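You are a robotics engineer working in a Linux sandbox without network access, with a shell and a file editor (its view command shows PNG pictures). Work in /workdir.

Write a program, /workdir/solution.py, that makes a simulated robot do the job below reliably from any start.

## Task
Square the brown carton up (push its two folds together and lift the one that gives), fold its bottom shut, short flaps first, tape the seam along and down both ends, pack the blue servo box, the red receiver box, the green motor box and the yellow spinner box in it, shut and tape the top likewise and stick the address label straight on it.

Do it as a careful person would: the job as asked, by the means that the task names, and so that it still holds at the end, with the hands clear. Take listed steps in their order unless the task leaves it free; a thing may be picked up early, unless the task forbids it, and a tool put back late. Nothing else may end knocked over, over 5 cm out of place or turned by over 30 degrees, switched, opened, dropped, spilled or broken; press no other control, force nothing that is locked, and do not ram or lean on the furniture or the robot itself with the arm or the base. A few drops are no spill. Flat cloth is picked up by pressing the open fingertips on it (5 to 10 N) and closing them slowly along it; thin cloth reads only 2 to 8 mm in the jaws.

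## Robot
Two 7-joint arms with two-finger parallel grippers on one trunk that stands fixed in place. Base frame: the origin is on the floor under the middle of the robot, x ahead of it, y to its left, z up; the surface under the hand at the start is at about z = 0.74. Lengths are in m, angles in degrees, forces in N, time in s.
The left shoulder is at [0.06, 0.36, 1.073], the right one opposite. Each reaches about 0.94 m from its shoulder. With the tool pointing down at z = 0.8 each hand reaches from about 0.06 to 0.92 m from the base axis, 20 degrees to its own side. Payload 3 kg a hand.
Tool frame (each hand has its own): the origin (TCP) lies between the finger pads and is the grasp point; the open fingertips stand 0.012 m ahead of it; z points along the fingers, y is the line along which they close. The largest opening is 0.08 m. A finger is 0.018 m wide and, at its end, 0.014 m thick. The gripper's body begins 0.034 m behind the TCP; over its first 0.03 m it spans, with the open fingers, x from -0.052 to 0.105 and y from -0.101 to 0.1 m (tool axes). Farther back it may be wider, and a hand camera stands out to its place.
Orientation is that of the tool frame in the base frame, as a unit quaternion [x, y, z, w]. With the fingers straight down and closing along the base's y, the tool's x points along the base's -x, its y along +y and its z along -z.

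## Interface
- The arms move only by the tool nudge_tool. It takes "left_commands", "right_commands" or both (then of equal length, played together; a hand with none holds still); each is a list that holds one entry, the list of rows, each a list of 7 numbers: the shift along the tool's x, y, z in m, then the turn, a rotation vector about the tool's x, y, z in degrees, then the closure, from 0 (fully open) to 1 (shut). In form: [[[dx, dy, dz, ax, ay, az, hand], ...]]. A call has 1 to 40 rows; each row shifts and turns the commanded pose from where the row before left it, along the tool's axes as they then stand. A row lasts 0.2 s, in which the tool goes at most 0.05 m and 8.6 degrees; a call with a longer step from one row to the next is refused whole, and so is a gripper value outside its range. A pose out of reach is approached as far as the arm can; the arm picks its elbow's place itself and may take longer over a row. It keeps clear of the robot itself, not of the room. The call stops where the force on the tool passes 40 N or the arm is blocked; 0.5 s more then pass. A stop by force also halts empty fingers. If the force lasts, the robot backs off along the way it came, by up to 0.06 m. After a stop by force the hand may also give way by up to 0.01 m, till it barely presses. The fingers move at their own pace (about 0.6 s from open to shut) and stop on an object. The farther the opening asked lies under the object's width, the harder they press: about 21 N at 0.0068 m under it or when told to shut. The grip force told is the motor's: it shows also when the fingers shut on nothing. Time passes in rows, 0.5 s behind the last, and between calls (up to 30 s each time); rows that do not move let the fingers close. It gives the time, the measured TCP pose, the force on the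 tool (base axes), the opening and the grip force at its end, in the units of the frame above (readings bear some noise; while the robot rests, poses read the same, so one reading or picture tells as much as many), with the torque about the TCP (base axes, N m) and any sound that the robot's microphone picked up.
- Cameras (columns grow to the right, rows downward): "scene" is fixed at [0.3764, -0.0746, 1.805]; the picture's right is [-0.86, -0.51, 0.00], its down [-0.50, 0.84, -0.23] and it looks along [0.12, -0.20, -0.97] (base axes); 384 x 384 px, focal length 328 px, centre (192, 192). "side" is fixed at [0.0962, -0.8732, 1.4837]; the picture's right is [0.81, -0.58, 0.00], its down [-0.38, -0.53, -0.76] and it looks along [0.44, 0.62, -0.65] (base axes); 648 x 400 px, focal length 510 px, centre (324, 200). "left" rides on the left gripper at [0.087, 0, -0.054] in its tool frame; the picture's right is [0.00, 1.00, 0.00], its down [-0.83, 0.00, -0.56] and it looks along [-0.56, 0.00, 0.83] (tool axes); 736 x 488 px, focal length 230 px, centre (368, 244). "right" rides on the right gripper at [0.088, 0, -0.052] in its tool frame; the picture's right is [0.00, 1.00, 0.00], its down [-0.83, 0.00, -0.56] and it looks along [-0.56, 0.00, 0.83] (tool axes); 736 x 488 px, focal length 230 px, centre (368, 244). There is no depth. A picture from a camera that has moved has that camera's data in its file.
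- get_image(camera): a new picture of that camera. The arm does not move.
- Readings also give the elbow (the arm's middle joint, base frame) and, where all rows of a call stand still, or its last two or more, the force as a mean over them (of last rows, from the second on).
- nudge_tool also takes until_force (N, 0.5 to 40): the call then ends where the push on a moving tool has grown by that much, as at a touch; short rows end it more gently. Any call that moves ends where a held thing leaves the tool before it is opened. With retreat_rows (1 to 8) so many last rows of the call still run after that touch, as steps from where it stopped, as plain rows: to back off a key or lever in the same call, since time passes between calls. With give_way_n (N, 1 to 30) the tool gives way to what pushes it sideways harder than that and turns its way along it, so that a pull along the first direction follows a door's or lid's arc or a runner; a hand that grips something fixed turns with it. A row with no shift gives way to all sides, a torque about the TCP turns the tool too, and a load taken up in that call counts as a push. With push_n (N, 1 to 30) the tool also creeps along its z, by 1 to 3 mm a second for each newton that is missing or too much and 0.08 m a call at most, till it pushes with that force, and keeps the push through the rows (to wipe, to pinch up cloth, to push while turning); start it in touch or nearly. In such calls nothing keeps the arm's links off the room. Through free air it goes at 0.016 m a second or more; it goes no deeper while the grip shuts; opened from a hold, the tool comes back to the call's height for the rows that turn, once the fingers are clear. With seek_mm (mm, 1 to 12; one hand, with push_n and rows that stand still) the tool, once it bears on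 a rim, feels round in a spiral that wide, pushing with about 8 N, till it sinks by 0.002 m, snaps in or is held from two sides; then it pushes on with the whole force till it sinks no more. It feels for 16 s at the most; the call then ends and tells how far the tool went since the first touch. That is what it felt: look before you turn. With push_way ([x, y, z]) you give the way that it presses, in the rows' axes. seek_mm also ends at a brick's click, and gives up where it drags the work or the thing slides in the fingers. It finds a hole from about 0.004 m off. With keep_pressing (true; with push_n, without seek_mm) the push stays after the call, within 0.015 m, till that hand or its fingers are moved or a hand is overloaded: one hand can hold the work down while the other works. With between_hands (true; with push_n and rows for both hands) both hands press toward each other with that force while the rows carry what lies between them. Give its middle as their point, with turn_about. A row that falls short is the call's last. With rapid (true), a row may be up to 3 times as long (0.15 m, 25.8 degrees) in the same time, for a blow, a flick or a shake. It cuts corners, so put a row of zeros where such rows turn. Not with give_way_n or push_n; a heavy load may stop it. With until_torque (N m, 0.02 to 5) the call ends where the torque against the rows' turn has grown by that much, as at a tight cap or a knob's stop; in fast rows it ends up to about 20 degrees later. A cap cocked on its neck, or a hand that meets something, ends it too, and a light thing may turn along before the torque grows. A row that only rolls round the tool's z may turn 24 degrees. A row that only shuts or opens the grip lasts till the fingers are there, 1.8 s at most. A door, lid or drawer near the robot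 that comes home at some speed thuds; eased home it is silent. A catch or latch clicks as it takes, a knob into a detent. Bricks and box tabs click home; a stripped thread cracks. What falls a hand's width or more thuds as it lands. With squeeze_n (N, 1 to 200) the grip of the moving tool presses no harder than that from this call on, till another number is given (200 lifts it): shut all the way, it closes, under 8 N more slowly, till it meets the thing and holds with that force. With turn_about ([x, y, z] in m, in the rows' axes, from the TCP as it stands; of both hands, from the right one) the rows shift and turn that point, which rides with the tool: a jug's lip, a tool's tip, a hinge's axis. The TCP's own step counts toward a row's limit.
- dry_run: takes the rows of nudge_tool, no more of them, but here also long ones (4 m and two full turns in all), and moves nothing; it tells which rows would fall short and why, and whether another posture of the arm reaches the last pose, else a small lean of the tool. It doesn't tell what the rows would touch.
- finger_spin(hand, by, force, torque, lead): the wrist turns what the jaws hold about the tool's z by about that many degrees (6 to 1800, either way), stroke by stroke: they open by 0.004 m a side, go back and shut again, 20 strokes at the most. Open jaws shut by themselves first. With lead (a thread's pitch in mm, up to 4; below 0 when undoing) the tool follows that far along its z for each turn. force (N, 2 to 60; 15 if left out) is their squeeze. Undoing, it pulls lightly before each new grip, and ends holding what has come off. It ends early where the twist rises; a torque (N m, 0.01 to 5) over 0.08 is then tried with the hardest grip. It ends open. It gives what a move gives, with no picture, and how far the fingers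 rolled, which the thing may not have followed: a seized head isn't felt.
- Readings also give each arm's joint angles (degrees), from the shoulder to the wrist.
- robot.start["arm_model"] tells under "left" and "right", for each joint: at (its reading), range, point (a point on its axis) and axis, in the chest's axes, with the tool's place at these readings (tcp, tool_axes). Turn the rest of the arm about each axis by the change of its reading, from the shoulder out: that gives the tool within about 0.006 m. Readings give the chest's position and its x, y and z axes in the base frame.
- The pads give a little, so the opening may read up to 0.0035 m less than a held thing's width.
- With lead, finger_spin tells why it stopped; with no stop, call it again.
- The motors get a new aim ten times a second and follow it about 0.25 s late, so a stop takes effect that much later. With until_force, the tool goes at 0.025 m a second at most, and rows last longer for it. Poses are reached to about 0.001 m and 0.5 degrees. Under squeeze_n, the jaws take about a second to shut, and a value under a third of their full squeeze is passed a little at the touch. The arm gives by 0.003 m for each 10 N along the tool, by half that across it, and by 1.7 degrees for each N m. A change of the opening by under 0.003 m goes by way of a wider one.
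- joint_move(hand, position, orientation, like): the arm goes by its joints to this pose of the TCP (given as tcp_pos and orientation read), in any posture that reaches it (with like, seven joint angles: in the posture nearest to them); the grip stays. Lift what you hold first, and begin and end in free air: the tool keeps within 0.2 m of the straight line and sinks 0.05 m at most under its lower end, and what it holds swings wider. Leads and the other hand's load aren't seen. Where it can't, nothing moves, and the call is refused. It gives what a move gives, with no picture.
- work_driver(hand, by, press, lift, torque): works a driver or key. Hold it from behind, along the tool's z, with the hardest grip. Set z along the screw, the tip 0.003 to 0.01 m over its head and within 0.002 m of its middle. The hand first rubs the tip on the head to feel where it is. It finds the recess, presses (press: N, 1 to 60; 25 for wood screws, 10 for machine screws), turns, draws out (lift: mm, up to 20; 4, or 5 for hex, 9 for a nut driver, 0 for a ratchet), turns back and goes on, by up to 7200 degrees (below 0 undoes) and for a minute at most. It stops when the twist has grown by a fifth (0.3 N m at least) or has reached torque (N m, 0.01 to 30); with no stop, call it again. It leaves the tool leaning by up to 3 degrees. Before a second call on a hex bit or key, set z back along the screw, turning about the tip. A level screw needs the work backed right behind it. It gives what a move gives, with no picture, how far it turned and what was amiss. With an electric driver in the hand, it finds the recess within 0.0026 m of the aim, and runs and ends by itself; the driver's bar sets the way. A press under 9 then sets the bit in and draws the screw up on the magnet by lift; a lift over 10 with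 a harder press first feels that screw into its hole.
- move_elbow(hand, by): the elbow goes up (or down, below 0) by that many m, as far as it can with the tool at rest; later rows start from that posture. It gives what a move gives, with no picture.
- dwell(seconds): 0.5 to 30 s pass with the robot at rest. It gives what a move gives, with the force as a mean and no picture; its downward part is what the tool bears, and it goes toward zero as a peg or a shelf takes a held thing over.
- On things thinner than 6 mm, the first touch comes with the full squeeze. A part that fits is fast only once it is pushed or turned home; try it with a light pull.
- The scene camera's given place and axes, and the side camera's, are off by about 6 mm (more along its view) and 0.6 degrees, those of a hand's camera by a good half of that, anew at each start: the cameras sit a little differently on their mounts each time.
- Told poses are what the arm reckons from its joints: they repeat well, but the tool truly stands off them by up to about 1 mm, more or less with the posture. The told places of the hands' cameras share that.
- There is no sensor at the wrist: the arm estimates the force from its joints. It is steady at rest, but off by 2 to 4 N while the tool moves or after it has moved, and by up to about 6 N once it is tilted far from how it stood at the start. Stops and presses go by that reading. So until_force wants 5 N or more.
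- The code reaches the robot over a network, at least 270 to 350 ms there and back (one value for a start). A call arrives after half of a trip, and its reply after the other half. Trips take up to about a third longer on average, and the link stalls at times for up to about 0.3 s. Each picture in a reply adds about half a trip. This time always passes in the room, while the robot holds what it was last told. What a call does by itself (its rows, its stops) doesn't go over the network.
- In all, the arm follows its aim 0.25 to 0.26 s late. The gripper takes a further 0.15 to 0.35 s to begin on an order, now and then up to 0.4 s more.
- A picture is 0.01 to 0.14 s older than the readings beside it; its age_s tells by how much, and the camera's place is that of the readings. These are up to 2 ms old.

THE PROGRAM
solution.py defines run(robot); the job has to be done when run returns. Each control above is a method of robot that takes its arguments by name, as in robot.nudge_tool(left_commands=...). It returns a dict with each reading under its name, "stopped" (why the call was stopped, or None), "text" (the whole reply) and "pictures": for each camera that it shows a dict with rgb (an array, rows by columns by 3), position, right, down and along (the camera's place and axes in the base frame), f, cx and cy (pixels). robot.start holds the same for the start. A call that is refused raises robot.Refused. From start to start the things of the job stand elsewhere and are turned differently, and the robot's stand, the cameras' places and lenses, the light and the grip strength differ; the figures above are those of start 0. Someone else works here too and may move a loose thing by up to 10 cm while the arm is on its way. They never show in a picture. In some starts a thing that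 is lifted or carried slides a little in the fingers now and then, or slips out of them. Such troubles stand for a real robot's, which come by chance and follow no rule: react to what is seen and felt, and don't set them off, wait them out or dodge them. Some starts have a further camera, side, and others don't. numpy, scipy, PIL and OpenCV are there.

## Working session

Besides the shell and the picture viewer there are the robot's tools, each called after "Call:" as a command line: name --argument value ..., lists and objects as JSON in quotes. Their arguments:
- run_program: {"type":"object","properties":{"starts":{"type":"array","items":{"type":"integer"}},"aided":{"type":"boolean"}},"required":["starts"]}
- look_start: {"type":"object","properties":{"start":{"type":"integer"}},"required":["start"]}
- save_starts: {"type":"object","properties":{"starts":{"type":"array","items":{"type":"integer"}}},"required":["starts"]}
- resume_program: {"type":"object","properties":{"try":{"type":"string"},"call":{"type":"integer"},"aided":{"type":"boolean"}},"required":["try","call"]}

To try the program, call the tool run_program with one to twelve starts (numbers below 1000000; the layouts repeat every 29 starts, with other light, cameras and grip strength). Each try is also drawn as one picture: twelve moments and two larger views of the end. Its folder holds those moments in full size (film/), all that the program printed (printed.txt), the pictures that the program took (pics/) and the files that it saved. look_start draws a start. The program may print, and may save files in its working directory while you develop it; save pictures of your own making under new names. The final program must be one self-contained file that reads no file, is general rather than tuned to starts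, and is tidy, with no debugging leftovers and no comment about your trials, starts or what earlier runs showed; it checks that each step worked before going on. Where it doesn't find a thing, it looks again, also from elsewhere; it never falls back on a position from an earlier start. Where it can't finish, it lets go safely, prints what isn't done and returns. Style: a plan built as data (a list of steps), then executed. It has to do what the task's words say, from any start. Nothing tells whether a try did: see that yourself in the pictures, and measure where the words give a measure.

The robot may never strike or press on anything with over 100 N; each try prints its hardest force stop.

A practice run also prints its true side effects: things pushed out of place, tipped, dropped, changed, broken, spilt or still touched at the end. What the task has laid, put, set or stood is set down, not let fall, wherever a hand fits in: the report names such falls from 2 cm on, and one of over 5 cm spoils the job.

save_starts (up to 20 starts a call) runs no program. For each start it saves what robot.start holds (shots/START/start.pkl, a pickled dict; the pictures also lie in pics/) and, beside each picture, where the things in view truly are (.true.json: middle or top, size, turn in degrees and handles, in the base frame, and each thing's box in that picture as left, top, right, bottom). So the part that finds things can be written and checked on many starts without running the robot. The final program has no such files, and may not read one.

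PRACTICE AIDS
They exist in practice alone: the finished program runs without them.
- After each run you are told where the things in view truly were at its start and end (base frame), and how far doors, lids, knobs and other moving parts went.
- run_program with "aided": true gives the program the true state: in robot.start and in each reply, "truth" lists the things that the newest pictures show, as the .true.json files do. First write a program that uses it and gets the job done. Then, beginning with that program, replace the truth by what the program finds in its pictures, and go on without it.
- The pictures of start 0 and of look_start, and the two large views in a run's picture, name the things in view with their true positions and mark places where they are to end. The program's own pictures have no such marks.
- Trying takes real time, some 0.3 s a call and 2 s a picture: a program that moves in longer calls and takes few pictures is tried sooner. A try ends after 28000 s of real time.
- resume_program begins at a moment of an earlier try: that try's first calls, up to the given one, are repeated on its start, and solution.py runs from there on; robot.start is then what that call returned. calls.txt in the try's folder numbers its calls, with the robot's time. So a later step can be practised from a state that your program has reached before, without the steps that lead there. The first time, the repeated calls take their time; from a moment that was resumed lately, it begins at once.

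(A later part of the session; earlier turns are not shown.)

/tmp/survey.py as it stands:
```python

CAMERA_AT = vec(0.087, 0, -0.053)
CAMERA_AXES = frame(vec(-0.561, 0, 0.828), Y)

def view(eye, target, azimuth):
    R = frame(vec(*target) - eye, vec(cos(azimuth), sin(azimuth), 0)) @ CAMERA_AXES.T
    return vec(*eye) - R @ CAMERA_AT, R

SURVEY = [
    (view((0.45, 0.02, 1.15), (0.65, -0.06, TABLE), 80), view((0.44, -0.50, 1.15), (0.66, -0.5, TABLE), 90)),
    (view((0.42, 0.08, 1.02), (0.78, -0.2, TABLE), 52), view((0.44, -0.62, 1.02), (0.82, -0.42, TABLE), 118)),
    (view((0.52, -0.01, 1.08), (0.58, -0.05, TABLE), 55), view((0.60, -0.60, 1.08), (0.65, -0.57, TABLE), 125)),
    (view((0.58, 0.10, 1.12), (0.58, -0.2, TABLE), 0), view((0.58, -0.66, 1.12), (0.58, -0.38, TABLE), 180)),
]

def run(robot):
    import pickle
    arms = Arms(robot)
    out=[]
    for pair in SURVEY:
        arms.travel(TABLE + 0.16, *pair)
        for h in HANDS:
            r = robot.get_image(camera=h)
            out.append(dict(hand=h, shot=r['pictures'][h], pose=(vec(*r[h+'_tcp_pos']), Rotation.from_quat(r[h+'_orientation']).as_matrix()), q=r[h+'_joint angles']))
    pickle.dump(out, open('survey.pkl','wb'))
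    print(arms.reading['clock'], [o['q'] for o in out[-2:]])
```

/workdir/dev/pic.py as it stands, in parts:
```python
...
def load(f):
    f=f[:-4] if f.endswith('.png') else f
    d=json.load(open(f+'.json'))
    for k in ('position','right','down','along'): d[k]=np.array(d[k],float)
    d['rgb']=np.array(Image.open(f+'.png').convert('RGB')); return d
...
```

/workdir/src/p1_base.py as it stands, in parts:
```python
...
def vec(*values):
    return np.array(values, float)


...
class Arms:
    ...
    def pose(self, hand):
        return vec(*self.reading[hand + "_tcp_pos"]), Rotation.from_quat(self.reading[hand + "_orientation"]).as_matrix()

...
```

Call:
run_program --starts '[0,3,4,25,26,27]'

```text
start 0: the program crashed; ended at 4 s after 2 calls; force stops 0; side effects: none; picture: runs/047_start0/film.png
truly, at the start (base frame, m): brown carton middle [0.53, -0.314, 0.742], turned -112.0 degrees; blue servo box middle [0.617, 0.014, 0.754], turned -11.0 degrees; brown carton inside top [0.488, -0.297, 0.818], turned -112.0 degrees; red receiver box middle [0.419, -0.001, 0.752], turned -63.0 degrees; green motor box middle [0.431, -0.121, 0.76], turned -125.0 degrees; yellow spinner box middle [0.526, -0.017, 0.758], turned 164.0 degrees; address label middle [0.74, -0.131, 0.815], turned -69.0 degrees; grey sock middle [0.561, 0.13, 0.769], its own corners (two of the hem, then the upper outer ends) [[0.535, 0.095, 0.745], [0.59, 0.147, 0.749], [0.548, 0.166, 0.75], [0.593, 0.171, 0.75]], the middle of its top edge [0.559, 0.091, 0.775], 21% lying open; grey sock middle [0.705, 0.126, 0.771], its own corners (two of the hem, then the upper outer ends) [[0.659, 0.146, 0.743], [0.695, 0.106, 0.754], [0.713, 0.134, 0.741], [0.73, 0.181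, 0.742]], the middle of its top edge [0.713, 0.139, 0.83], 22% lying open; brown carton back wall middle [0.474, -0.453, 0.751], turned to 178.0 degrees (shut 90.0, open 0.0); brown carton right wall middle [0.463, -0.481, 0.744], turned to 2.0 degrees (shut 90.0, open 0.0); brown carton back bottom flap middle [0.391, -0.42, 0.751], turned to 0.0 degrees (shut 90.0, open 0.0); brown carton back top flap middle [0.556, -0.486, 0.751], turned to 0.0 degrees (shut 90.0, open 0.0); brown carton right bottom flap middle [0.384, -0.449, 0.744], turned to -0.0 degrees (shut 90.0, open 0.0); brown carton right top flap middle [0.541, -0.513, 0.744], turned to -0.0 degrees (shut 90.0, open 0.0); label feeder middle [0.764, -0.122, 0.777], turned -69.0 degrees
truly, at the end (base frame, m): brown carton middle [0.53, -0.314, 0.742], turned -112.0 degrees; blue servo box middle [0.617, 0.014, 0.754], turned -11.0 degrees; brown carton inside top [0.488, -0.297, 0.818], turned -112.0 degrees; red receiver box middle [0.419, -0.001, 0.752], turned -63.0 degrees; green motor box middle [0.431, -0.121, 0.76], turned -125.0 degrees; yellow spinner box middle [0.526, -0.017, 0.758], turned 164.0 degrees; address label middle [0.74, -0.131, 0.815], turned -69.0 degrees; brown carton back top flap middle [0.556, -0.486, 0.751], turned to 0.0 degrees (shut 90.0, open 0.0); brown carton back wall middle [0.474, -0.453, 0.751], turned to 178.0 degrees (shut 90.0, open 0.0); brown carton right top flap middle [0.541, -0.513, 0.744], turned to -0.0 degrees (shut 90.0, open 0.0); grey sock middle [0.561, 0.13, 0.769], its own corners (two of the hem, then the upper outer ends) [[0.535, 0.095, 0.745], [0.59, 0.147, 0.749], [0.548, 0.166, 0.75], [0.593, 0.171, 0.75]], the middle of its top edge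 [0.559, 0.091, 0.775], 21% lying open; brown carton right wall middle [0.463, -0.481, 0.744], turned to 2.0 degrees (shut 90.0, open 0.0); brown carton back bottom flap middle [0.391, -0.42, 0.751], turned to 0.0 degrees (shut 90.0, open 0.0); red tape gun middle [0.632, -0.641, 0.769], turned 7.0 degrees; brown carton right bottom flap middle [0.384, -0.449, 0.744], turned to -0.0 degrees (shut 90.0, open 0.0); grey sock middle [0.705, 0.126, 0.771], its own corners (two of the hem, then the upper outer ends) [[0.659, 0.146, 0.743], [0.695, 0.106, 0.754], [0.713, 0.134, 0.741], [0.73, 0.181, 0.742]], the middle of its top edge [0.713, 0.139, 0.83], 22% lying open
truly, parts that move: brown carton back wall turns from 90 (shut) to 0 (open) degrees: 178 at the start, 178 to 178 on the way, 178 at the end; brown carton right wall turns from 90 (shut) to 0 (open) degrees: 2 at the start, 2 to 2 on the way, 2 at the end; brown carton back bottom flap turns from 90 (shut) to 0 (open) degrees: 0 at the start, 0 to 0 on the way, 0 at the end; brown carton back top flap turns from 90 (shut) to 0 (open) degrees: 0 at the start, 0 to 0 on the way, 0 at the end; brown carton right bottom flap turns from 90 (shut) to 0 (open) degrees: -0 at the start, -0 to -0 on the way, -0 at the end; brown carton right top flap turns from 90 (shut) to 0 (open) degrees: -0 at the start, -0 to -0 on the way, -0 at the end
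Traceback (most recent call last):
  File "solution.py", line 305, in run
    out.append(dict(hand=h, shot=r['pictures'][h], pose=(vec(*r[h+'_tcp_pos']), Rotation.from_quat(r[h+'_orientation']).as_matrix()), q=r[h+'_joint angles']))
                                                              ~^^^^^^^^^^^^^^
KeyError: 'left_tcp_pos'

start 3: the program crashed; ended at 4 s after 2 calls; force stops 0; side effects: none; picture: runs/047_start3/film.png
truly, at the start (base frame, m): brown carton middle [0.533, -0.408, 0.742], turned -81.0 degrees; blue servo box middle [0.564, -0.119, 0.754], turned -90.0 degrees; brown carton inside top [0.488, -0.416, 0.818], turned -81.0 degrees; red receiver box middle [0.469, -0.09, 0.752], turned -98.0 degrees; green motor box middle [0.561, -0.216, 0.76], turned -92.0 degrees; yellow spinner box middle [0.681, -0.257, 0.758], turned 176.0 degrees; address label middle [0.764, -0.154, 0.815], turned -104.0 degrees; brown carton back bottom flap middle [0.469, -0.571, 0.751], turned to 0.0 degrees (shut 90.0, open 0.0); brown carton right bottom flap middle [0.477, -0.6, 0.744], turned to -0.0 degrees (shut 90.0, open 0.0); brown carton front bottom flap middle [0.445, -0.423, 0.742], turned to 0.0 degrees (shut 90.0, open 0.0); brown carton back wall middle [0.556, -0.556, 0.751], turned to 178.0 degrees (shut 90.0, open 0.0); brown carton left bottom flap middle [0.444, -0.392, 0.748], turned to 0.0 degrees (shut 90.0, open 0.0); brown carton right wall middle [0.561, -0.586, 0.744], turned to 2.0 degrees (shut 90.0, open 0.0); brown carton left wall middle [0.528, -0.379, 0.748], turned to 2.0 degrees (shut 90.0, open 0.0); yellow polishing cloth middle [0.383, 0.051, 0.763], its own corners [[0.463, 0.075, 0.743], [0.442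, 0.001, 0.75], [0.402, -0.004, 0.741], [0.357, 0.134, 0.742]], 22% lying open; brown carton back top flap middle [0.644, -0.542, 0.751], turned to 0.0 degrees (shut 90.0, open 0.0)
truly, at the end (base frame, m): brown carton middle [0.533, -0.408, 0.742], turned -81.0 degrees; blue servo box middle [0.564, -0.119, 0.754], turned -90.0 degrees; brown carton inside top [0.488, -0.416, 0.818], turned -81.0 degrees; red receiver box middle [0.469, -0.09, 0.752], turned -98.0 degrees; green motor box middle [0.561, -0.216, 0.76], turned -92.0 degrees; yellow spinner box middle [0.681, -0.257, 0.758], turned 176.0 degrees; address label middle [0.764, -0.154, 0.815], turned -104.0 degrees; grey sock middle [0.561, 0.03, 0.769], its own corners (two of the hem, then the upper outer ends) [[0.535, -0.005, 0.745], [0.59, 0.047, 0.749], [0.548, 0.066, 0.75], [0.593, 0.071, 0.75]], the middle of its top edge [0.559, -0.009, 0.775], 21% lying open; brown carton back wall middle [0.556, -0.556, 0.751], turned to 178.0 degrees (shut 90.0, open 0.0); brown carton back bottom flap middle [0.469, -0.571, 0.751], turned to 0.0 degrees (shut 90.0, open 0.0); brown carton right wall middle [0.561, -0.586, 0.744], turned to 2.0 degrees (shut 90.0, open 0.0); yellow polishing cloth middle [0.383, 0.051, 0.763], its own corners [[0.463, 0.075, 0.743], [0.442, 0.001, 0.75], [0.402, -0.004, 0.741], [0.357, 0.134, 0.742]], 22% lying open; brown carton right bottom flap middle [0.477, -0.6, 0.744], turned to -0.0 degrees (shut 90.0, open 0.0); brown carton left wall middle [0.528, -0.379, 0.748], turned to 2.0 degrees (shut 90.0, open 0.0); brown carton back top flap middle [0.644, -0.542, 0.751], turned to 0.0 degrees (shut 90.0, open 0.0); brown carton front bottom flap middle [0.445, -0.423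, 0.742], turned to 0.0 degrees (shut 90.0, open 0.0)
truly, parts that move: brown carton back bottom flap turns from 90 (shut) to 0 (open) degrees: 0 at the start, 0 to 0 on the way, 0 at the end; brown carton right bottom flap turns from 90 (shut) to 0 (open) degrees: -0 at the start, -0 to -0 on the way, -0 at the end; brown carton front bottom flap turns from 90 (shut) to 0 (open) degrees: 0 at the start, 0 to 0 on the way, 0 at the end; brown carton back wall turns from 90 (shut) to 0 (open) degrees: 178 at the start, 178 to 178 on the way, 178 at the end; brown carton left bottom flap turns from 90 (shut) to 0 (open) degrees: 0 at the start, 0 to 0 on the way, 0 at the end; brown carton right wall turns from 90 (shut) to 0 (open) degrees: 2 at the start, 2 to 2 on the way, 2 at the end; brown carton left wall turns from 90 (shut) to 0 (open) degrees: 2 at the start, 2 to 2 on the way, 2 at the end; brown carton back top flap turns from 90 (shut) to 0 (open) degrees: 0 at the start, 0 to 0 on the way, 0 at the end
Traceback (most recent call last):
  File "solution.py", line 305, in run
    out.append(dict(hand=h, shot=r['pictures'][h], pose=(vec(*r[h+'_tcp_pos']), Rotation.from_quat(r[h+'_orientation']).as_matrix()), q=r[h+'_joint angles']))
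                                                              ~^^^^^^^^^^^^^^
KeyError: 'left_tcp_pos'

start 4: the program crashed; ended at 6 s after 2 calls; force stops 0; side effects: none; picture: runs/047_start4/film.png
truly, at the start (base frame, m): blue servo box middle [0.671, -0.114, 0.754], turned 22.0 degrees; brown carton inside top [0.49, -0.384, 0.818], turned -77.0 degrees; red receiver box middle [0.479, -0.192, 0.752], turned -135.0 degrees; green motor box middle [0.59, -0.209, 0.76], turned 124.0 degrees; yellow spinner box middle [0.547, -0.111, 0.758], turned -78.0 degrees; address label middle [0.767, -0.169, 0.815], turned -92.0 degrees; brown carton left bottom flap middle [0.444, -0.364, 0.748], turned to 0.0 degrees (shut 90.0, open 0.0); brown carton front bottom flap middle [0.447, -0.394, 0.742], turned to 0.0 degrees (shut 90.0, open 0.0); brown carton back bottom flap middle [0.481, -0.54, 0.751], turned to 0.0 degrees (shut 90.0, open 0.0); brown carton left wall middle [0.527, -0.345, 0.748], turned to 2.0 degrees (shut 90.0, open 0.0); brown carton back wall middle [0.568, -0.52, 0.751], turned to 178.0 degrees (shut 90.0, open 0.0); red terry cloth middle [0.627, 0.204, 0.76], its own corners [[0.617, 0.229, 0.743], [0.731, 0.228, 0.743], [0.74, 0.2, 0.743], [0.545, 0.27, 0.743]], 26% lying open
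truly, at the end (base frame, m): brown carton middle [0.534, -0.374, 0.742], turned -77.0 degrees; blue servo box middle [0.671, -0.114, 0.754], turned 22.0 degrees; brown carton inside top [0.49, -0.384, 0.818], turned -77.0 degrees; red receiver box middle [0.479, -0.192, 0.752], turned -135.0 degrees; green motor box middle [0.59, -0.209, 0.76], turned 124.0 degrees; yellow spinner box middle [0.547, -0.111, 0.758], turned -78.0 degrees; address label middle [0.767, -0.169, 0.815], turned -92.0 degrees; grey sock middle [0.561, 0.03, 0.769], its own corners (two of the hem, then the upper outer ends) [[0.535, -0.005, 0.745], [0.59, 0.047, 0.749], [0.548, 0.066, 0.75], [0.593, 0.071, 0.75]], the middle of its top edge [0.559, -0.009, 0.775], 21% lying open; brown carton back wall middle [0.568, -0.52, 0.751], turned to 178.0 degrees (shut 90.0, open 0.0); brown carton back bottom flap middle [0.481, -0.54, 0.751], turned to 0.0 degrees (shut 90.0, open 0.0); yellow polishing cloth middle [0.383, 0.051, 0.763], its own corners [[0.463, 0.075, 0.743], [0.442, 0.001, 0.75], [0.402, -0.004, 0.741], [0.357, 0.134, 0.742]], 22% lying open; brown carton back top flap middle [0.654, -0.5, 0.751], turned to 0.0 degrees (shut 90.0, open 0.0); grey sock middle [0.705, 0.026, 0.771], its own corners (two of the hem, then the upper outer ends) [[0.659, 0.046, 0.743], [0.695, 0.006, 0.754], [0.713, 0.034, 0.741], [0.73, 0.081, 0.742]], the middle of its top edge [0.713, 0.039, 0.83], 22% lying open; brown carton front bottom flap middle [0.447, -0.394, 0.742], turned to 0.0 degrees (shut 90.0, open 0.0); brown carton left wall middle [0.527, -0.345, 0.748], turned to 2.0 degrees (shut 90.0, open 0.0); brown carton left bottom flap middle [0.444, -0.364, 0.748], turned to 0.0 degrees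 (shut 90.0, open 0.0)
truly, parts that move: brown carton left bottom flap turns from 90 (shut) to 0 (open) degrees: 0 at the start, 0 to 0 on the way, 0 at the end; brown carton front bottom flap turns from 90 (shut) to 0 (open) degrees: 0 at the start, 0 to 0 on the way, 0 at the end; brown carton back bottom flap turns from 90 (shut) to 0 (open) degrees: 0 at the start, 0 to 0 on the way, 0 at the end; brown carton left wall turns from 90 (shut) to 0 (open) degrees: 2 at the start, 2 to 2 on the way, 2 at the end; brown carton back wall turns from 90 (shut) to 0 (open) degrees: 178 at the start, 178 to 178 on the way, 178 at the end; brown carton back top flap turns from 90 (shut) to 0 (open) degrees: 0 at the start, 0 to 0 on the way, 0 at the end; brown carton front top flap turns from 90 (shut) to 0 (open) degrees: 0 at the start, 0 to 0 on the way, 0 at the end
Traceback (most recent call last):
  File "solution.py", line 305, in run
    out.append(dict(hand=h, shot=r['pictures'][h], pose=(vec(*r[h+'_tcp_pos']), Rotation.from_quat(r[h+'_orientation']).as_matrix()), q=r[h+'_joint angles']))
                                                              ~^^^^^^^^^^^^^^
KeyError: 'left_tcp_pos'

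start 25: the program crashed; ended at 4 s after 2 calls; force stops 0; side effects: none; picture: runs/047_start25/film.png
truly, at the start (base frame, m): brown carton middle [0.734, -0.263, 0.742], turned -77.0 degrees; blue servo box middle [0.561, -0.169, 0.754], turned -17.0 degrees; brown carton inside top [0.691, -0.274, 0.818], turned -77.0 degrees; red receiver box middle [0.734, -0.078, 0.752], turned 61.0 degrees; green motor box middle [0.646, -0.105, 0.76], turned 180.0 degrees; yellow spinner box middle [0.823, 0.005, 0.758], turned 123.0 degrees; address label middle [0.877, -0.129, 0.815], turned -72.0 degrees; brown carton back bottom flap middle [0.682, -0.43, 0.751], turned to 0.0 degrees (shut 90.0, open 0.0); yellow polishing cloth middle [0.483, 0.151, 0.763], its own corners [[0.562, 0.175, 0.743], [0.542, 0.101, 0.75], [0.501, 0.096, 0.741], [0.457, 0.234, 0.742]], 22% lying open; brown carton front bottom flap middle [0.648, -0.284, 0.742], turned to 0.0 degrees (shut 90.0, open 0.0); brown carton left bottom flap middle [0.645, -0.253, 0.748], turned to 0.0 degrees (shut 90.0, open 0.0); brown carton back wall middle [0.769, -0.409, 0.751], turned to 178.0 degrees (shut 90.0, open 0.0); brown carton left wall middle [0.727, -0.234, 0.748], turned to 2.0 degrees (shut 90.0, open 0.0); grey sock middle [0.661, 0.13, 0.769], its own corners (two of the hem, then the upper outer ends) [[0.635, 0.095, 0.745], [0.69, 0.147, 0.749], [0.648, 0.166, 0.75], [0.693, 0.171, 0.75]], the middle of its top edge [0.659, 0.091, 0.775], 21% lying open; brown carton back top flap middle [0.855, -0.389, 0.751], turned to 0.0 degrees (shut 90.0, open 0.0); red tape gun middle [0.704, -0.701, 0.769], turned -2.0 degrees
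truly, at the end (base frame, m): brown carton middle [0.734, -0.263, 0.742], turned -77.0 degrees; blue servo box middle [0.561, -0.169, 0.754], turned -17.0 degrees; brown carton inside top [0.691, -0.274, 0.818], turned -77.0 degrees; red receiver box middle [0.734, -0.078, 0.752], turned 61.0 degrees; green motor box middle [0.646, -0.105, 0.76], turned 180.0 degrees; yellow spinner box middle [0.823, 0.005, 0.758], turned 123.0 degrees; address label middle [0.877, -0.129, 0.815], turned -72.0 degrees; yellow polishing cloth middle [0.483, 0.151, 0.763], its own corners [[0.562, 0.175, 0.743], [0.542, 0.101, 0.75], [0.501, 0.096, 0.741], [0.457, 0.234, 0.742]], 22% lying open; grey sock middle [0.661, 0.13, 0.769], its own corners (two of the hem, then the upper outer ends) [[0.635, 0.095, 0.745], [0.69, 0.147, 0.749], [0.648, 0.166, 0.75], [0.693, 0.171, 0.75]], the middle of its top edge [0.659, 0.091, 0.775], 21% lying open; brown carton back bottom flap middle [0.682, -0.43, 0.751], turned to 0.0 degrees (shut 90.0, open 0.0); brown carton front bottom flap middle [0.648, -0.284, 0.742], turned to 0.0 degrees (shut 90.0, open 0.0); brown carton back wall middle [0.769, -0.409, 0.751], turned to 178.0 degrees (shut 90.0, open 0.0); red tape gun middle [0.704, -0.701, 0.769], turned -2.0 degrees; brown carton left bottom flap middle [0.645, -0.253, 0.748], turned to 0.0 degrees (shut 90.0, open 0.0); grey sock middle [0.805, 0.126, 0.771], its own corners (two of the hem, then the upper outer ends) [[0.759, 0.146, 0.743], [0.795, 0.106, 0.754], [0.813, 0.134, 0.741], [0.83, 0.181, 0.742]], the middle of its top edge [0.813, 0.139, 0.83], 22% lying open
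truly, parts that move: brown carton back bottom flap turns from 90 (shut) to 0 (open) degrees: 0 at the start, 0 to 0 on the way, 0 at the end; brown carton front bottom flap turns from 90 (shut) to 0 (open) degrees: 0 at the start, 0 to 0 on the way, 0 at the end; brown carton left bottom flap turns from 90 (shut) to 0 (open) degrees: 0 at the start, 0 to 0 on the way, 0 at the end; brown carton back wall turns from 90 (shut) to 0 (open) degrees: 178 at the start, 178 to 178 on the way, 178 at the end; brown carton left wall turns from 90 (shut) to 0 (open) degrees: 2 at the start, 2 to 2 on the way, 2 at the end; brown carton back top flap turns from 90 (shut) to 0 (open) degrees: 0 at the start, 0 to 0 on the way, 0 at the end
Traceback (most recent call last):
  File "solution.py", line 305, in run
    out.append(dict(hand=h, shot=r['pictures'][h], pose=(vec(*r[h+'_tcp_pos']), Rotation.from_quat(r[h+'_orientation']).as_matrix()), q=r[h+'_joint angles']))
                                                              ~^^^^^^^^^^^^^^
KeyError: 'left_tcp_pos'

start 26: the program crashed; ended at 4 s after 2 calls; force stops 0; side effects: none; picture: runs/047_start26/film.png
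truly, at the start (base frame, m): brown carton middle [0.526, -0.308, 0.742], turned -86.0 degrees; blue servo box middle [0.592, 0.007, 0.754], turned 124.0 degrees; brown carton inside top [0.482, -0.311, 0.818], turned -86.0 degrees; red receiver box middle [0.537, -0.091, 0.752], turned -36.0 degrees; green motor box middle [0.45, -0.122, 0.76], turned 152.0 degrees; yellow spinner box middle [0.807, -0.049, 0.758], turned -94.0 degrees; address label middle [0.646, -0.114, 0.815], turned -85.0 degrees; brown carton back wall middle [0.536, -0.458, 0.751], turned to 178.0 degrees (shut 90.0, open 0.0); grey sock middle [0.561, 0.13, 0.769], its own corners (two of the hem, then the upper outer ends) [[0.535, 0.094, 0.745], [0.59, 0.146, 0.749], [0.548, 0.165, 0.75], [0.593, 0.171, 0.75]], the middle of its top edge [0.559, 0.091, 0.775], 21% lying open; brown carton back bottom flap middle [0.447, -0.463, 0.751], turned to 0.0 degrees (shut 90.0, open 0.0); brown carton right wall middle [0.537, -0.488, 0.744], turned to 2.0 degrees (shut 90.0, open 0.0); label feeder middle [0.672, -0.111, 0.777], turned -85.0 degrees; brown carton back top flap middle [0.624, -0.452, 0.751], turned to 0.0 degrees (shut 90.0, open 0.0); brown carton right bottom flap middle [0.453, -0.493, 0.744], turned to -0.0 degrees (shut 90.0, open 0.0); brown carton right top flap middle [0.622, -0.483, 0.744], turned to -0.0 degrees (shut 90.0, open 0.0); grey sock middle [0.705, 0.125, 0.771], its own corners (two of the hem, then the upper outer ends) [[0.659, 0.146, 0.743], [0.695, 0.106, 0.754], [0.713, 0.134, 0.741], [0.73, 0.18, 0.742]], the middle of its top edge [0.713, 0.138, 0.83], 22% lying open
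truly, at the end (base frame, m): brown carton middle [0.526, -0.308, 0.742], turned -86.0 degrees; blue servo box middle [0.592, 0.007, 0.754], turned 124.0 degrees; brown carton inside top [0.482, -0.311, 0.818], turned -86.0 degrees; red receiver box middle [0.537, -0.091, 0.752], turned -36.0 degrees; green motor box middle [0.45, -0.122, 0.76], turned 152.0 degrees; yellow spinner box middle [0.807, -0.049, 0.758], turned -94.0 degrees; address label middle [0.646, -0.114, 0.815], turned -85.0 degrees; brown carton back wall middle [0.536, -0.458, 0.751], turned to 178.0 degrees (shut 90.0, open 0.0); brown carton right wall middle [0.537, -0.488, 0.744], turned to 2.0 degrees (shut 90.0, open 0.0); brown carton back bottom flap middle [0.447, -0.463, 0.751], turned to 0.0 degrees (shut 90.0, open 0.0); grey sock middle [0.561, 0.13, 0.769], its own corners (two of the hem, then the upper outer ends) [[0.535, 0.094, 0.745], [0.59, 0.146, 0.749], [0.548, 0.165, 0.75], [0.593, 0.171, 0.75]], the middle of its top edge [0.559, 0.091, 0.775], 21% lying open; brown carton right bottom flap middle [0.453, -0.493, 0.744], turned to -0.0 degrees (shut 90.0, open 0.0); brown carton back top flap middle [0.624, -0.452, 0.751], turned to 0.0 degrees (shut 90.0, open 0.0); brown carton right top flap middle [0.622, -0.483, 0.744], turned to -0.0 degrees (shut 90.0, open 0.0); label feeder middle [0.672, -0.111, 0.777], turned -85.0 degrees; red tape gun middle [0.564, -0.663, 0.769], turned 10.0 degrees
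truly, parts that move: brown carton back wall turns from 90 (shut) to 0 (open) degrees: 178 at the start, 178 to 178 on the way, 178 at the end; brown carton back bottom flap turns from 90 (shut) to 0 (open) degrees: 0 at the start, 0 to 0 on the way, 0 at the end; brown carton right wall turns from 90 (shut) to 0 (open) degrees: 2 at the start, 2 to 2 on the way, 2 at the end; brown carton back top flap turns from 90 (shut) to 0 (open) degrees: 0 at the start, 0 to 0 on the way, 0 at the end; brown carton right bottom flap turns from 90 (shut) to 0 (open) degrees: -0 at the start, -0 to -0 on the way, -0 at the end; brown carton right top flap turns from 90 (shut) to 0 (open) degrees: -0 at the start, -0 to -0 on the way, -0 at the end
Traceback (most recent call last):
  File "solution.py", line 305, in run
    out.append(dict(hand=h, shot=r['pictures'][h], pose=(vec(*r[h+'_tcp_pos']), Rotation.from_quat(r[h+'_orientation']).as_matrix()), q=r[h+'_joint angles']))
                                                              ~^^^^^^^^^^^^^^
KeyError: 'left_tcp_pos'

start 27: the program crashed; ended at 4 s after 2 calls; force stops 0; side effects: none; picture: runs/047_start27/film.png
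truly, at the start (base frame, m): brown carton middle [0.507, -0.287, 0.742], turned -83.0 degrees; blue servo box middle [0.55, -0.107, 0.754], turned 169.0 degrees; brown carton inside top [0.463, -0.292, 0.818], turned -83.0 degrees; red receiver box middle [0.779, 0.005, 0.752], turned 6.0 degrees; green motor box middle [0.655, -0.074, 0.76], turned -168.0 degrees; yellow spinner box middle [0.458, -0.037, 0.758], turned -170.0 degrees; address label middle [0.774, -0.12, 0.815], turned -97.0 degrees; brown carton left bottom flap middle [0.419, -0.266, 0.748], turned to 0.0 degrees (shut 90.0, open 0.0); brown carton front bottom flap middle [0.419, -0.297, 0.742], turned to 0.0 degrees (shut 90.0, open 0.0); brown carton left wall middle [0.504, -0.257, 0.748], turned to 2.0 degrees (shut 90.0, open 0.0); brown carton back bottom flap middle [0.436, -0.446, 0.751], turned to 0.0 degrees (shut 90.0, open 0.0); grey sock middle [0.561, 0.13, 0.769], its own corners (two of the hem, then the upper outer ends) [[0.535, 0.095, 0.745], [0.59, 0.147, 0.749], [0.548, 0.166, 0.75], [0.593, 0.171, 0.75]], the middle of its top edge [0.559, 0.091, 0.775], 21% lying open; brown carton back wall middle [0.524, -0.435, 0.751], turned to 178.0 degrees (shut 90.0, open 0.0); brown carton right bottom flap middle [0.443, -0.475, 0.744], turned to -0.0 degrees (shut 90.0, open 0.0); brown carton left top flap middle [0.588, -0.247, 0.748], turned to 0.0 degrees (shut 90.0, open 0.0); yellow polishing cloth middle [0.383, 0.151, 0.763], its own corners [[0.462, 0.175, 0.743], [0.442, 0.101, 0.75], [0.401, 0.096, 0.741], [0.357, 0.234, 0.742]], 22% lying open
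truly, at the end (base frame, m): brown carton middle [0.507, -0.287, 0.742], turned -83.0 degrees; blue servo box middle [0.55, -0.107, 0.754], turned 169.0 degrees; brown carton inside top [0.463, -0.292, 0.818], turned -83.0 degrees; red receiver box middle [0.779, 0.005, 0.752], turned 6.0 degrees; green motor box middle [0.655, -0.074, 0.76], turned -168.0 degrees; yellow spinner box middle [0.458, -0.037, 0.758], turned -170.0 degrees; address label middle [0.774, -0.12, 0.815], turned -97.0 degrees; brown carton back wall middle [0.524, -0.435, 0.751], turned to 178.0 degrees (shut 90.0, open 0.0); brown carton right wall middle [0.528, -0.466, 0.744], turned to 2.0 degrees (shut 90.0, open 0.0); red tape gun middle [0.566, -0.613, 0.769], turned -5.0 degrees; grey sock middle [0.561, 0.13, 0.769], its own corners (two of the hem, then the upper outer ends) [[0.535, 0.095, 0.745], [0.59, 0.147, 0.749], [0.548, 0.166, 0.75], [0.593, 0.171, 0.75]], the middle of its top edge [0.559, 0.091, 0.775], 21% lying open; brown carton back bottom flap middle [0.436, -0.446, 0.751], turned to 0.0 degrees (shut 90.0, open 0.0); brown carton right bottom flap middle [0.443, -0.475, 0.744], turned to -0.0 degrees (shut 90.0, open 0.0); brown carton back top flap middle [0.612, -0.425, 0.751], turned to 0.0 degrees (shut 90.0, open 0.0); grey sock middle [0.705, 0.126, 0.771], its own corners (two of the hem, then the upper outer ends) [[0.659, 0.146, 0.743], [0.695, 0.106, 0.754], [0.713, 0.134, 0.741], [0.73, 0.181, 0.742]], the middle of its top edge [0.713, 0.139, 0.83], 22% lying open; yellow polishing cloth middle [0.383, 0.151, 0.763], its own corners [[0.462, 0.175, 0.743], [0.442, 0.101, 0.75], [0.401, 0.096, 0.741], [0.357, 0.234, 0.742]], 22% lying open
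truly, parts that move: brown carton left bottom flap turns from 90 (shut) to 0 (open) degrees: 0 at the start, 0 to 0 on the way, 0 at the end; brown carton front bottom flap turns from 90 (shut) to 0 (open) degrees: 0 at the start, 0 to 0 on the way, 0 at the end; brown carton left wall turns from 90 (shut) to 0 (open) degrees: 2 at the start, 2 to 2 on the way, 2 at the end; brown carton back bottom flap turns from 90 (shut) to 0 (open) degrees: 0 at the start, 0 to 0 on the way, 0 at the end; brown carton back wall turns from 90 (shut) to 0 (open) degrees: 178 at the start, 178 to 178 on the way, 178 at the end; brown carton right bottom flap turns from 90 (shut) to 0 (open) degrees: -0 at the start, -0 to -0 on the way, -0 at the end; brown carton left top flap turns from 90 (shut) to 0 (open) degrees: 0 at the start, 0 to 0 on the way, 0 at the end; brown carton right wall turns from 90 (shut) to 0 (open) degrees: 2 at the start, 2 to 2 on the way, 2 at the end
Traceback (most recent call last):
  File "solution.py", line 305, in run
    out.append(dict(hand=h, shot=r['pictures'][h], pose=(vec(*r[h+'_tcp_pos']), Rotation.from_quat(r[h+'_orientation']).as_matrix()), q=r[h+'_joint angles']))
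                                                              ~^^^^^^^^^^^^^^
KeyError: 'left_tcp_pos'
```

```bash
cd /workdir/src && python3 - <<'EOF'
s=open('/tmp/survey.py').read()
s=s.replace("pose=(vec(*r[h+'_tcp_pos']), Rotation.from_quat(r[h+'_orientation']).as_matrix()), q=r[h+'_joint angles']","pose=arms.pose(h), q=arms.reading[h+'_joint angles']").replace("print(arms.reading['clock'],","print(list(r), arms.reading['clock'],")
open('/tmp/survey.py','w').write(s)
EOF
cat p1_base.py /tmp/survey.py > ../solution.py
cat > /workdir/dev/mock.py <<'EOF'
"""Kinematics-only stand-in for the robot, to catch slips in the code."""
import pickle, numpy as np
from scipy.spatial.transform import Rotation as Rot
class Mock:
    class Refused(Exception): pass
    def __init__(self, s):
        self.start = pickle.load(open(f'/workdir/shots/{s}/start.pkl','rb'))
        self.r = {k:v for k,v in self.start.items() if k not in ('pictures','arm_model')}
        self.r['text']=''; self.trace=[]; self.held={'left':0,'right':0}
    def nudge_tool(self, left_commands=None, right_commands=None, **o):
        r=dict(self.r); n=0; tr={}
        if left_commands and right_commands: assert len(left_commands[0])==len(right_commands[0])
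        for h,c in (('left',left_commands),('right',right_commands)):
            p=np.array(r[h+'_tcp_pos']); R=Rot.from_quat(r[h+'_orientation']).as_matrix(); tr[h]=[(p,R)]
            if not c: continue
            n=len(c[0]); assert 1<=n<=40; tr[h]=[]
            for row in c[0]:
                assert np.linalg.norm(row[:3])<=0.05 and np.linalg.norm(row[3:6])<=8.6 and 0<=row[6]<=1,row
                p=p+R@row[:3]; R=R@Rot.from_rotvec(np.radians(row[3:6])).as_matrix(); tr[h].append((p,R))
            r[h+'_tcp_pos']=list(p); r[h+'_orientation']=list(Rot.from_matrix(R).as_quat()); r[h+'_width']=max(self.held[h],0.08*(1-row[6]))
        for i in range(n): self.trace.append({h:t[min(i,len(t)-1)] for h,t in tr.items()})
        r['clock']+=0.2*n+0.85; self.r=r; return r
    def dwell(self, seconds):
        assert 0.5<=seconds<=30
        self.r=dict(self.r); self.r['clock']+=seconds+0.35; return self.r
    def joint_move(self, hand, position, orientation, like=None):
        r=dict(self.r); r[hand+'_tcp_pos']=position; r[hand+'_orientation']=orientation; r['clock']+=7; self.r=r; return r
    def get_image(self, camera):
        self.r['clock']+=0.45
        return {'pictures':{camera:self.start['pictures'][camera]},'text':'','stopped':None}
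EOF
cd /tmp && PYTHONPATH=/workdir:/workdir/dev python3 -c "
import solution, mock; solution.run(mock.Mock(3))"
```

```text
Traceback (most recent call last):
  File "<string>", line 2, in <module>
    import solution, mock; solution.run(mock.Mock(3))
    ^^^^^^^^^^^^^^^^^^^^^
  File "/workdir/solution.py", line 11, in <module>
    import cv2
ModuleNotFoundError: No module named 'cv2'
```

```bash
echo $PYTHONPATH; mkdir -p /tmp/w; cd /tmp/w && PYTHONPATH=$PYTHONPATH:/workdir:/workdir/dev python3 -c "
import solution, mock; solution.run(mock.Mock(3))"
```

```text
['pictures', 'text', 'stopped'] 16.599999999999998 [[36.9, -1.7, 12.7, 120.5, 0.4, 61.1, 49.5], [-31.6, -22.1, 2.0, 156.2, 1.0, 45.9, -30.5]]
```

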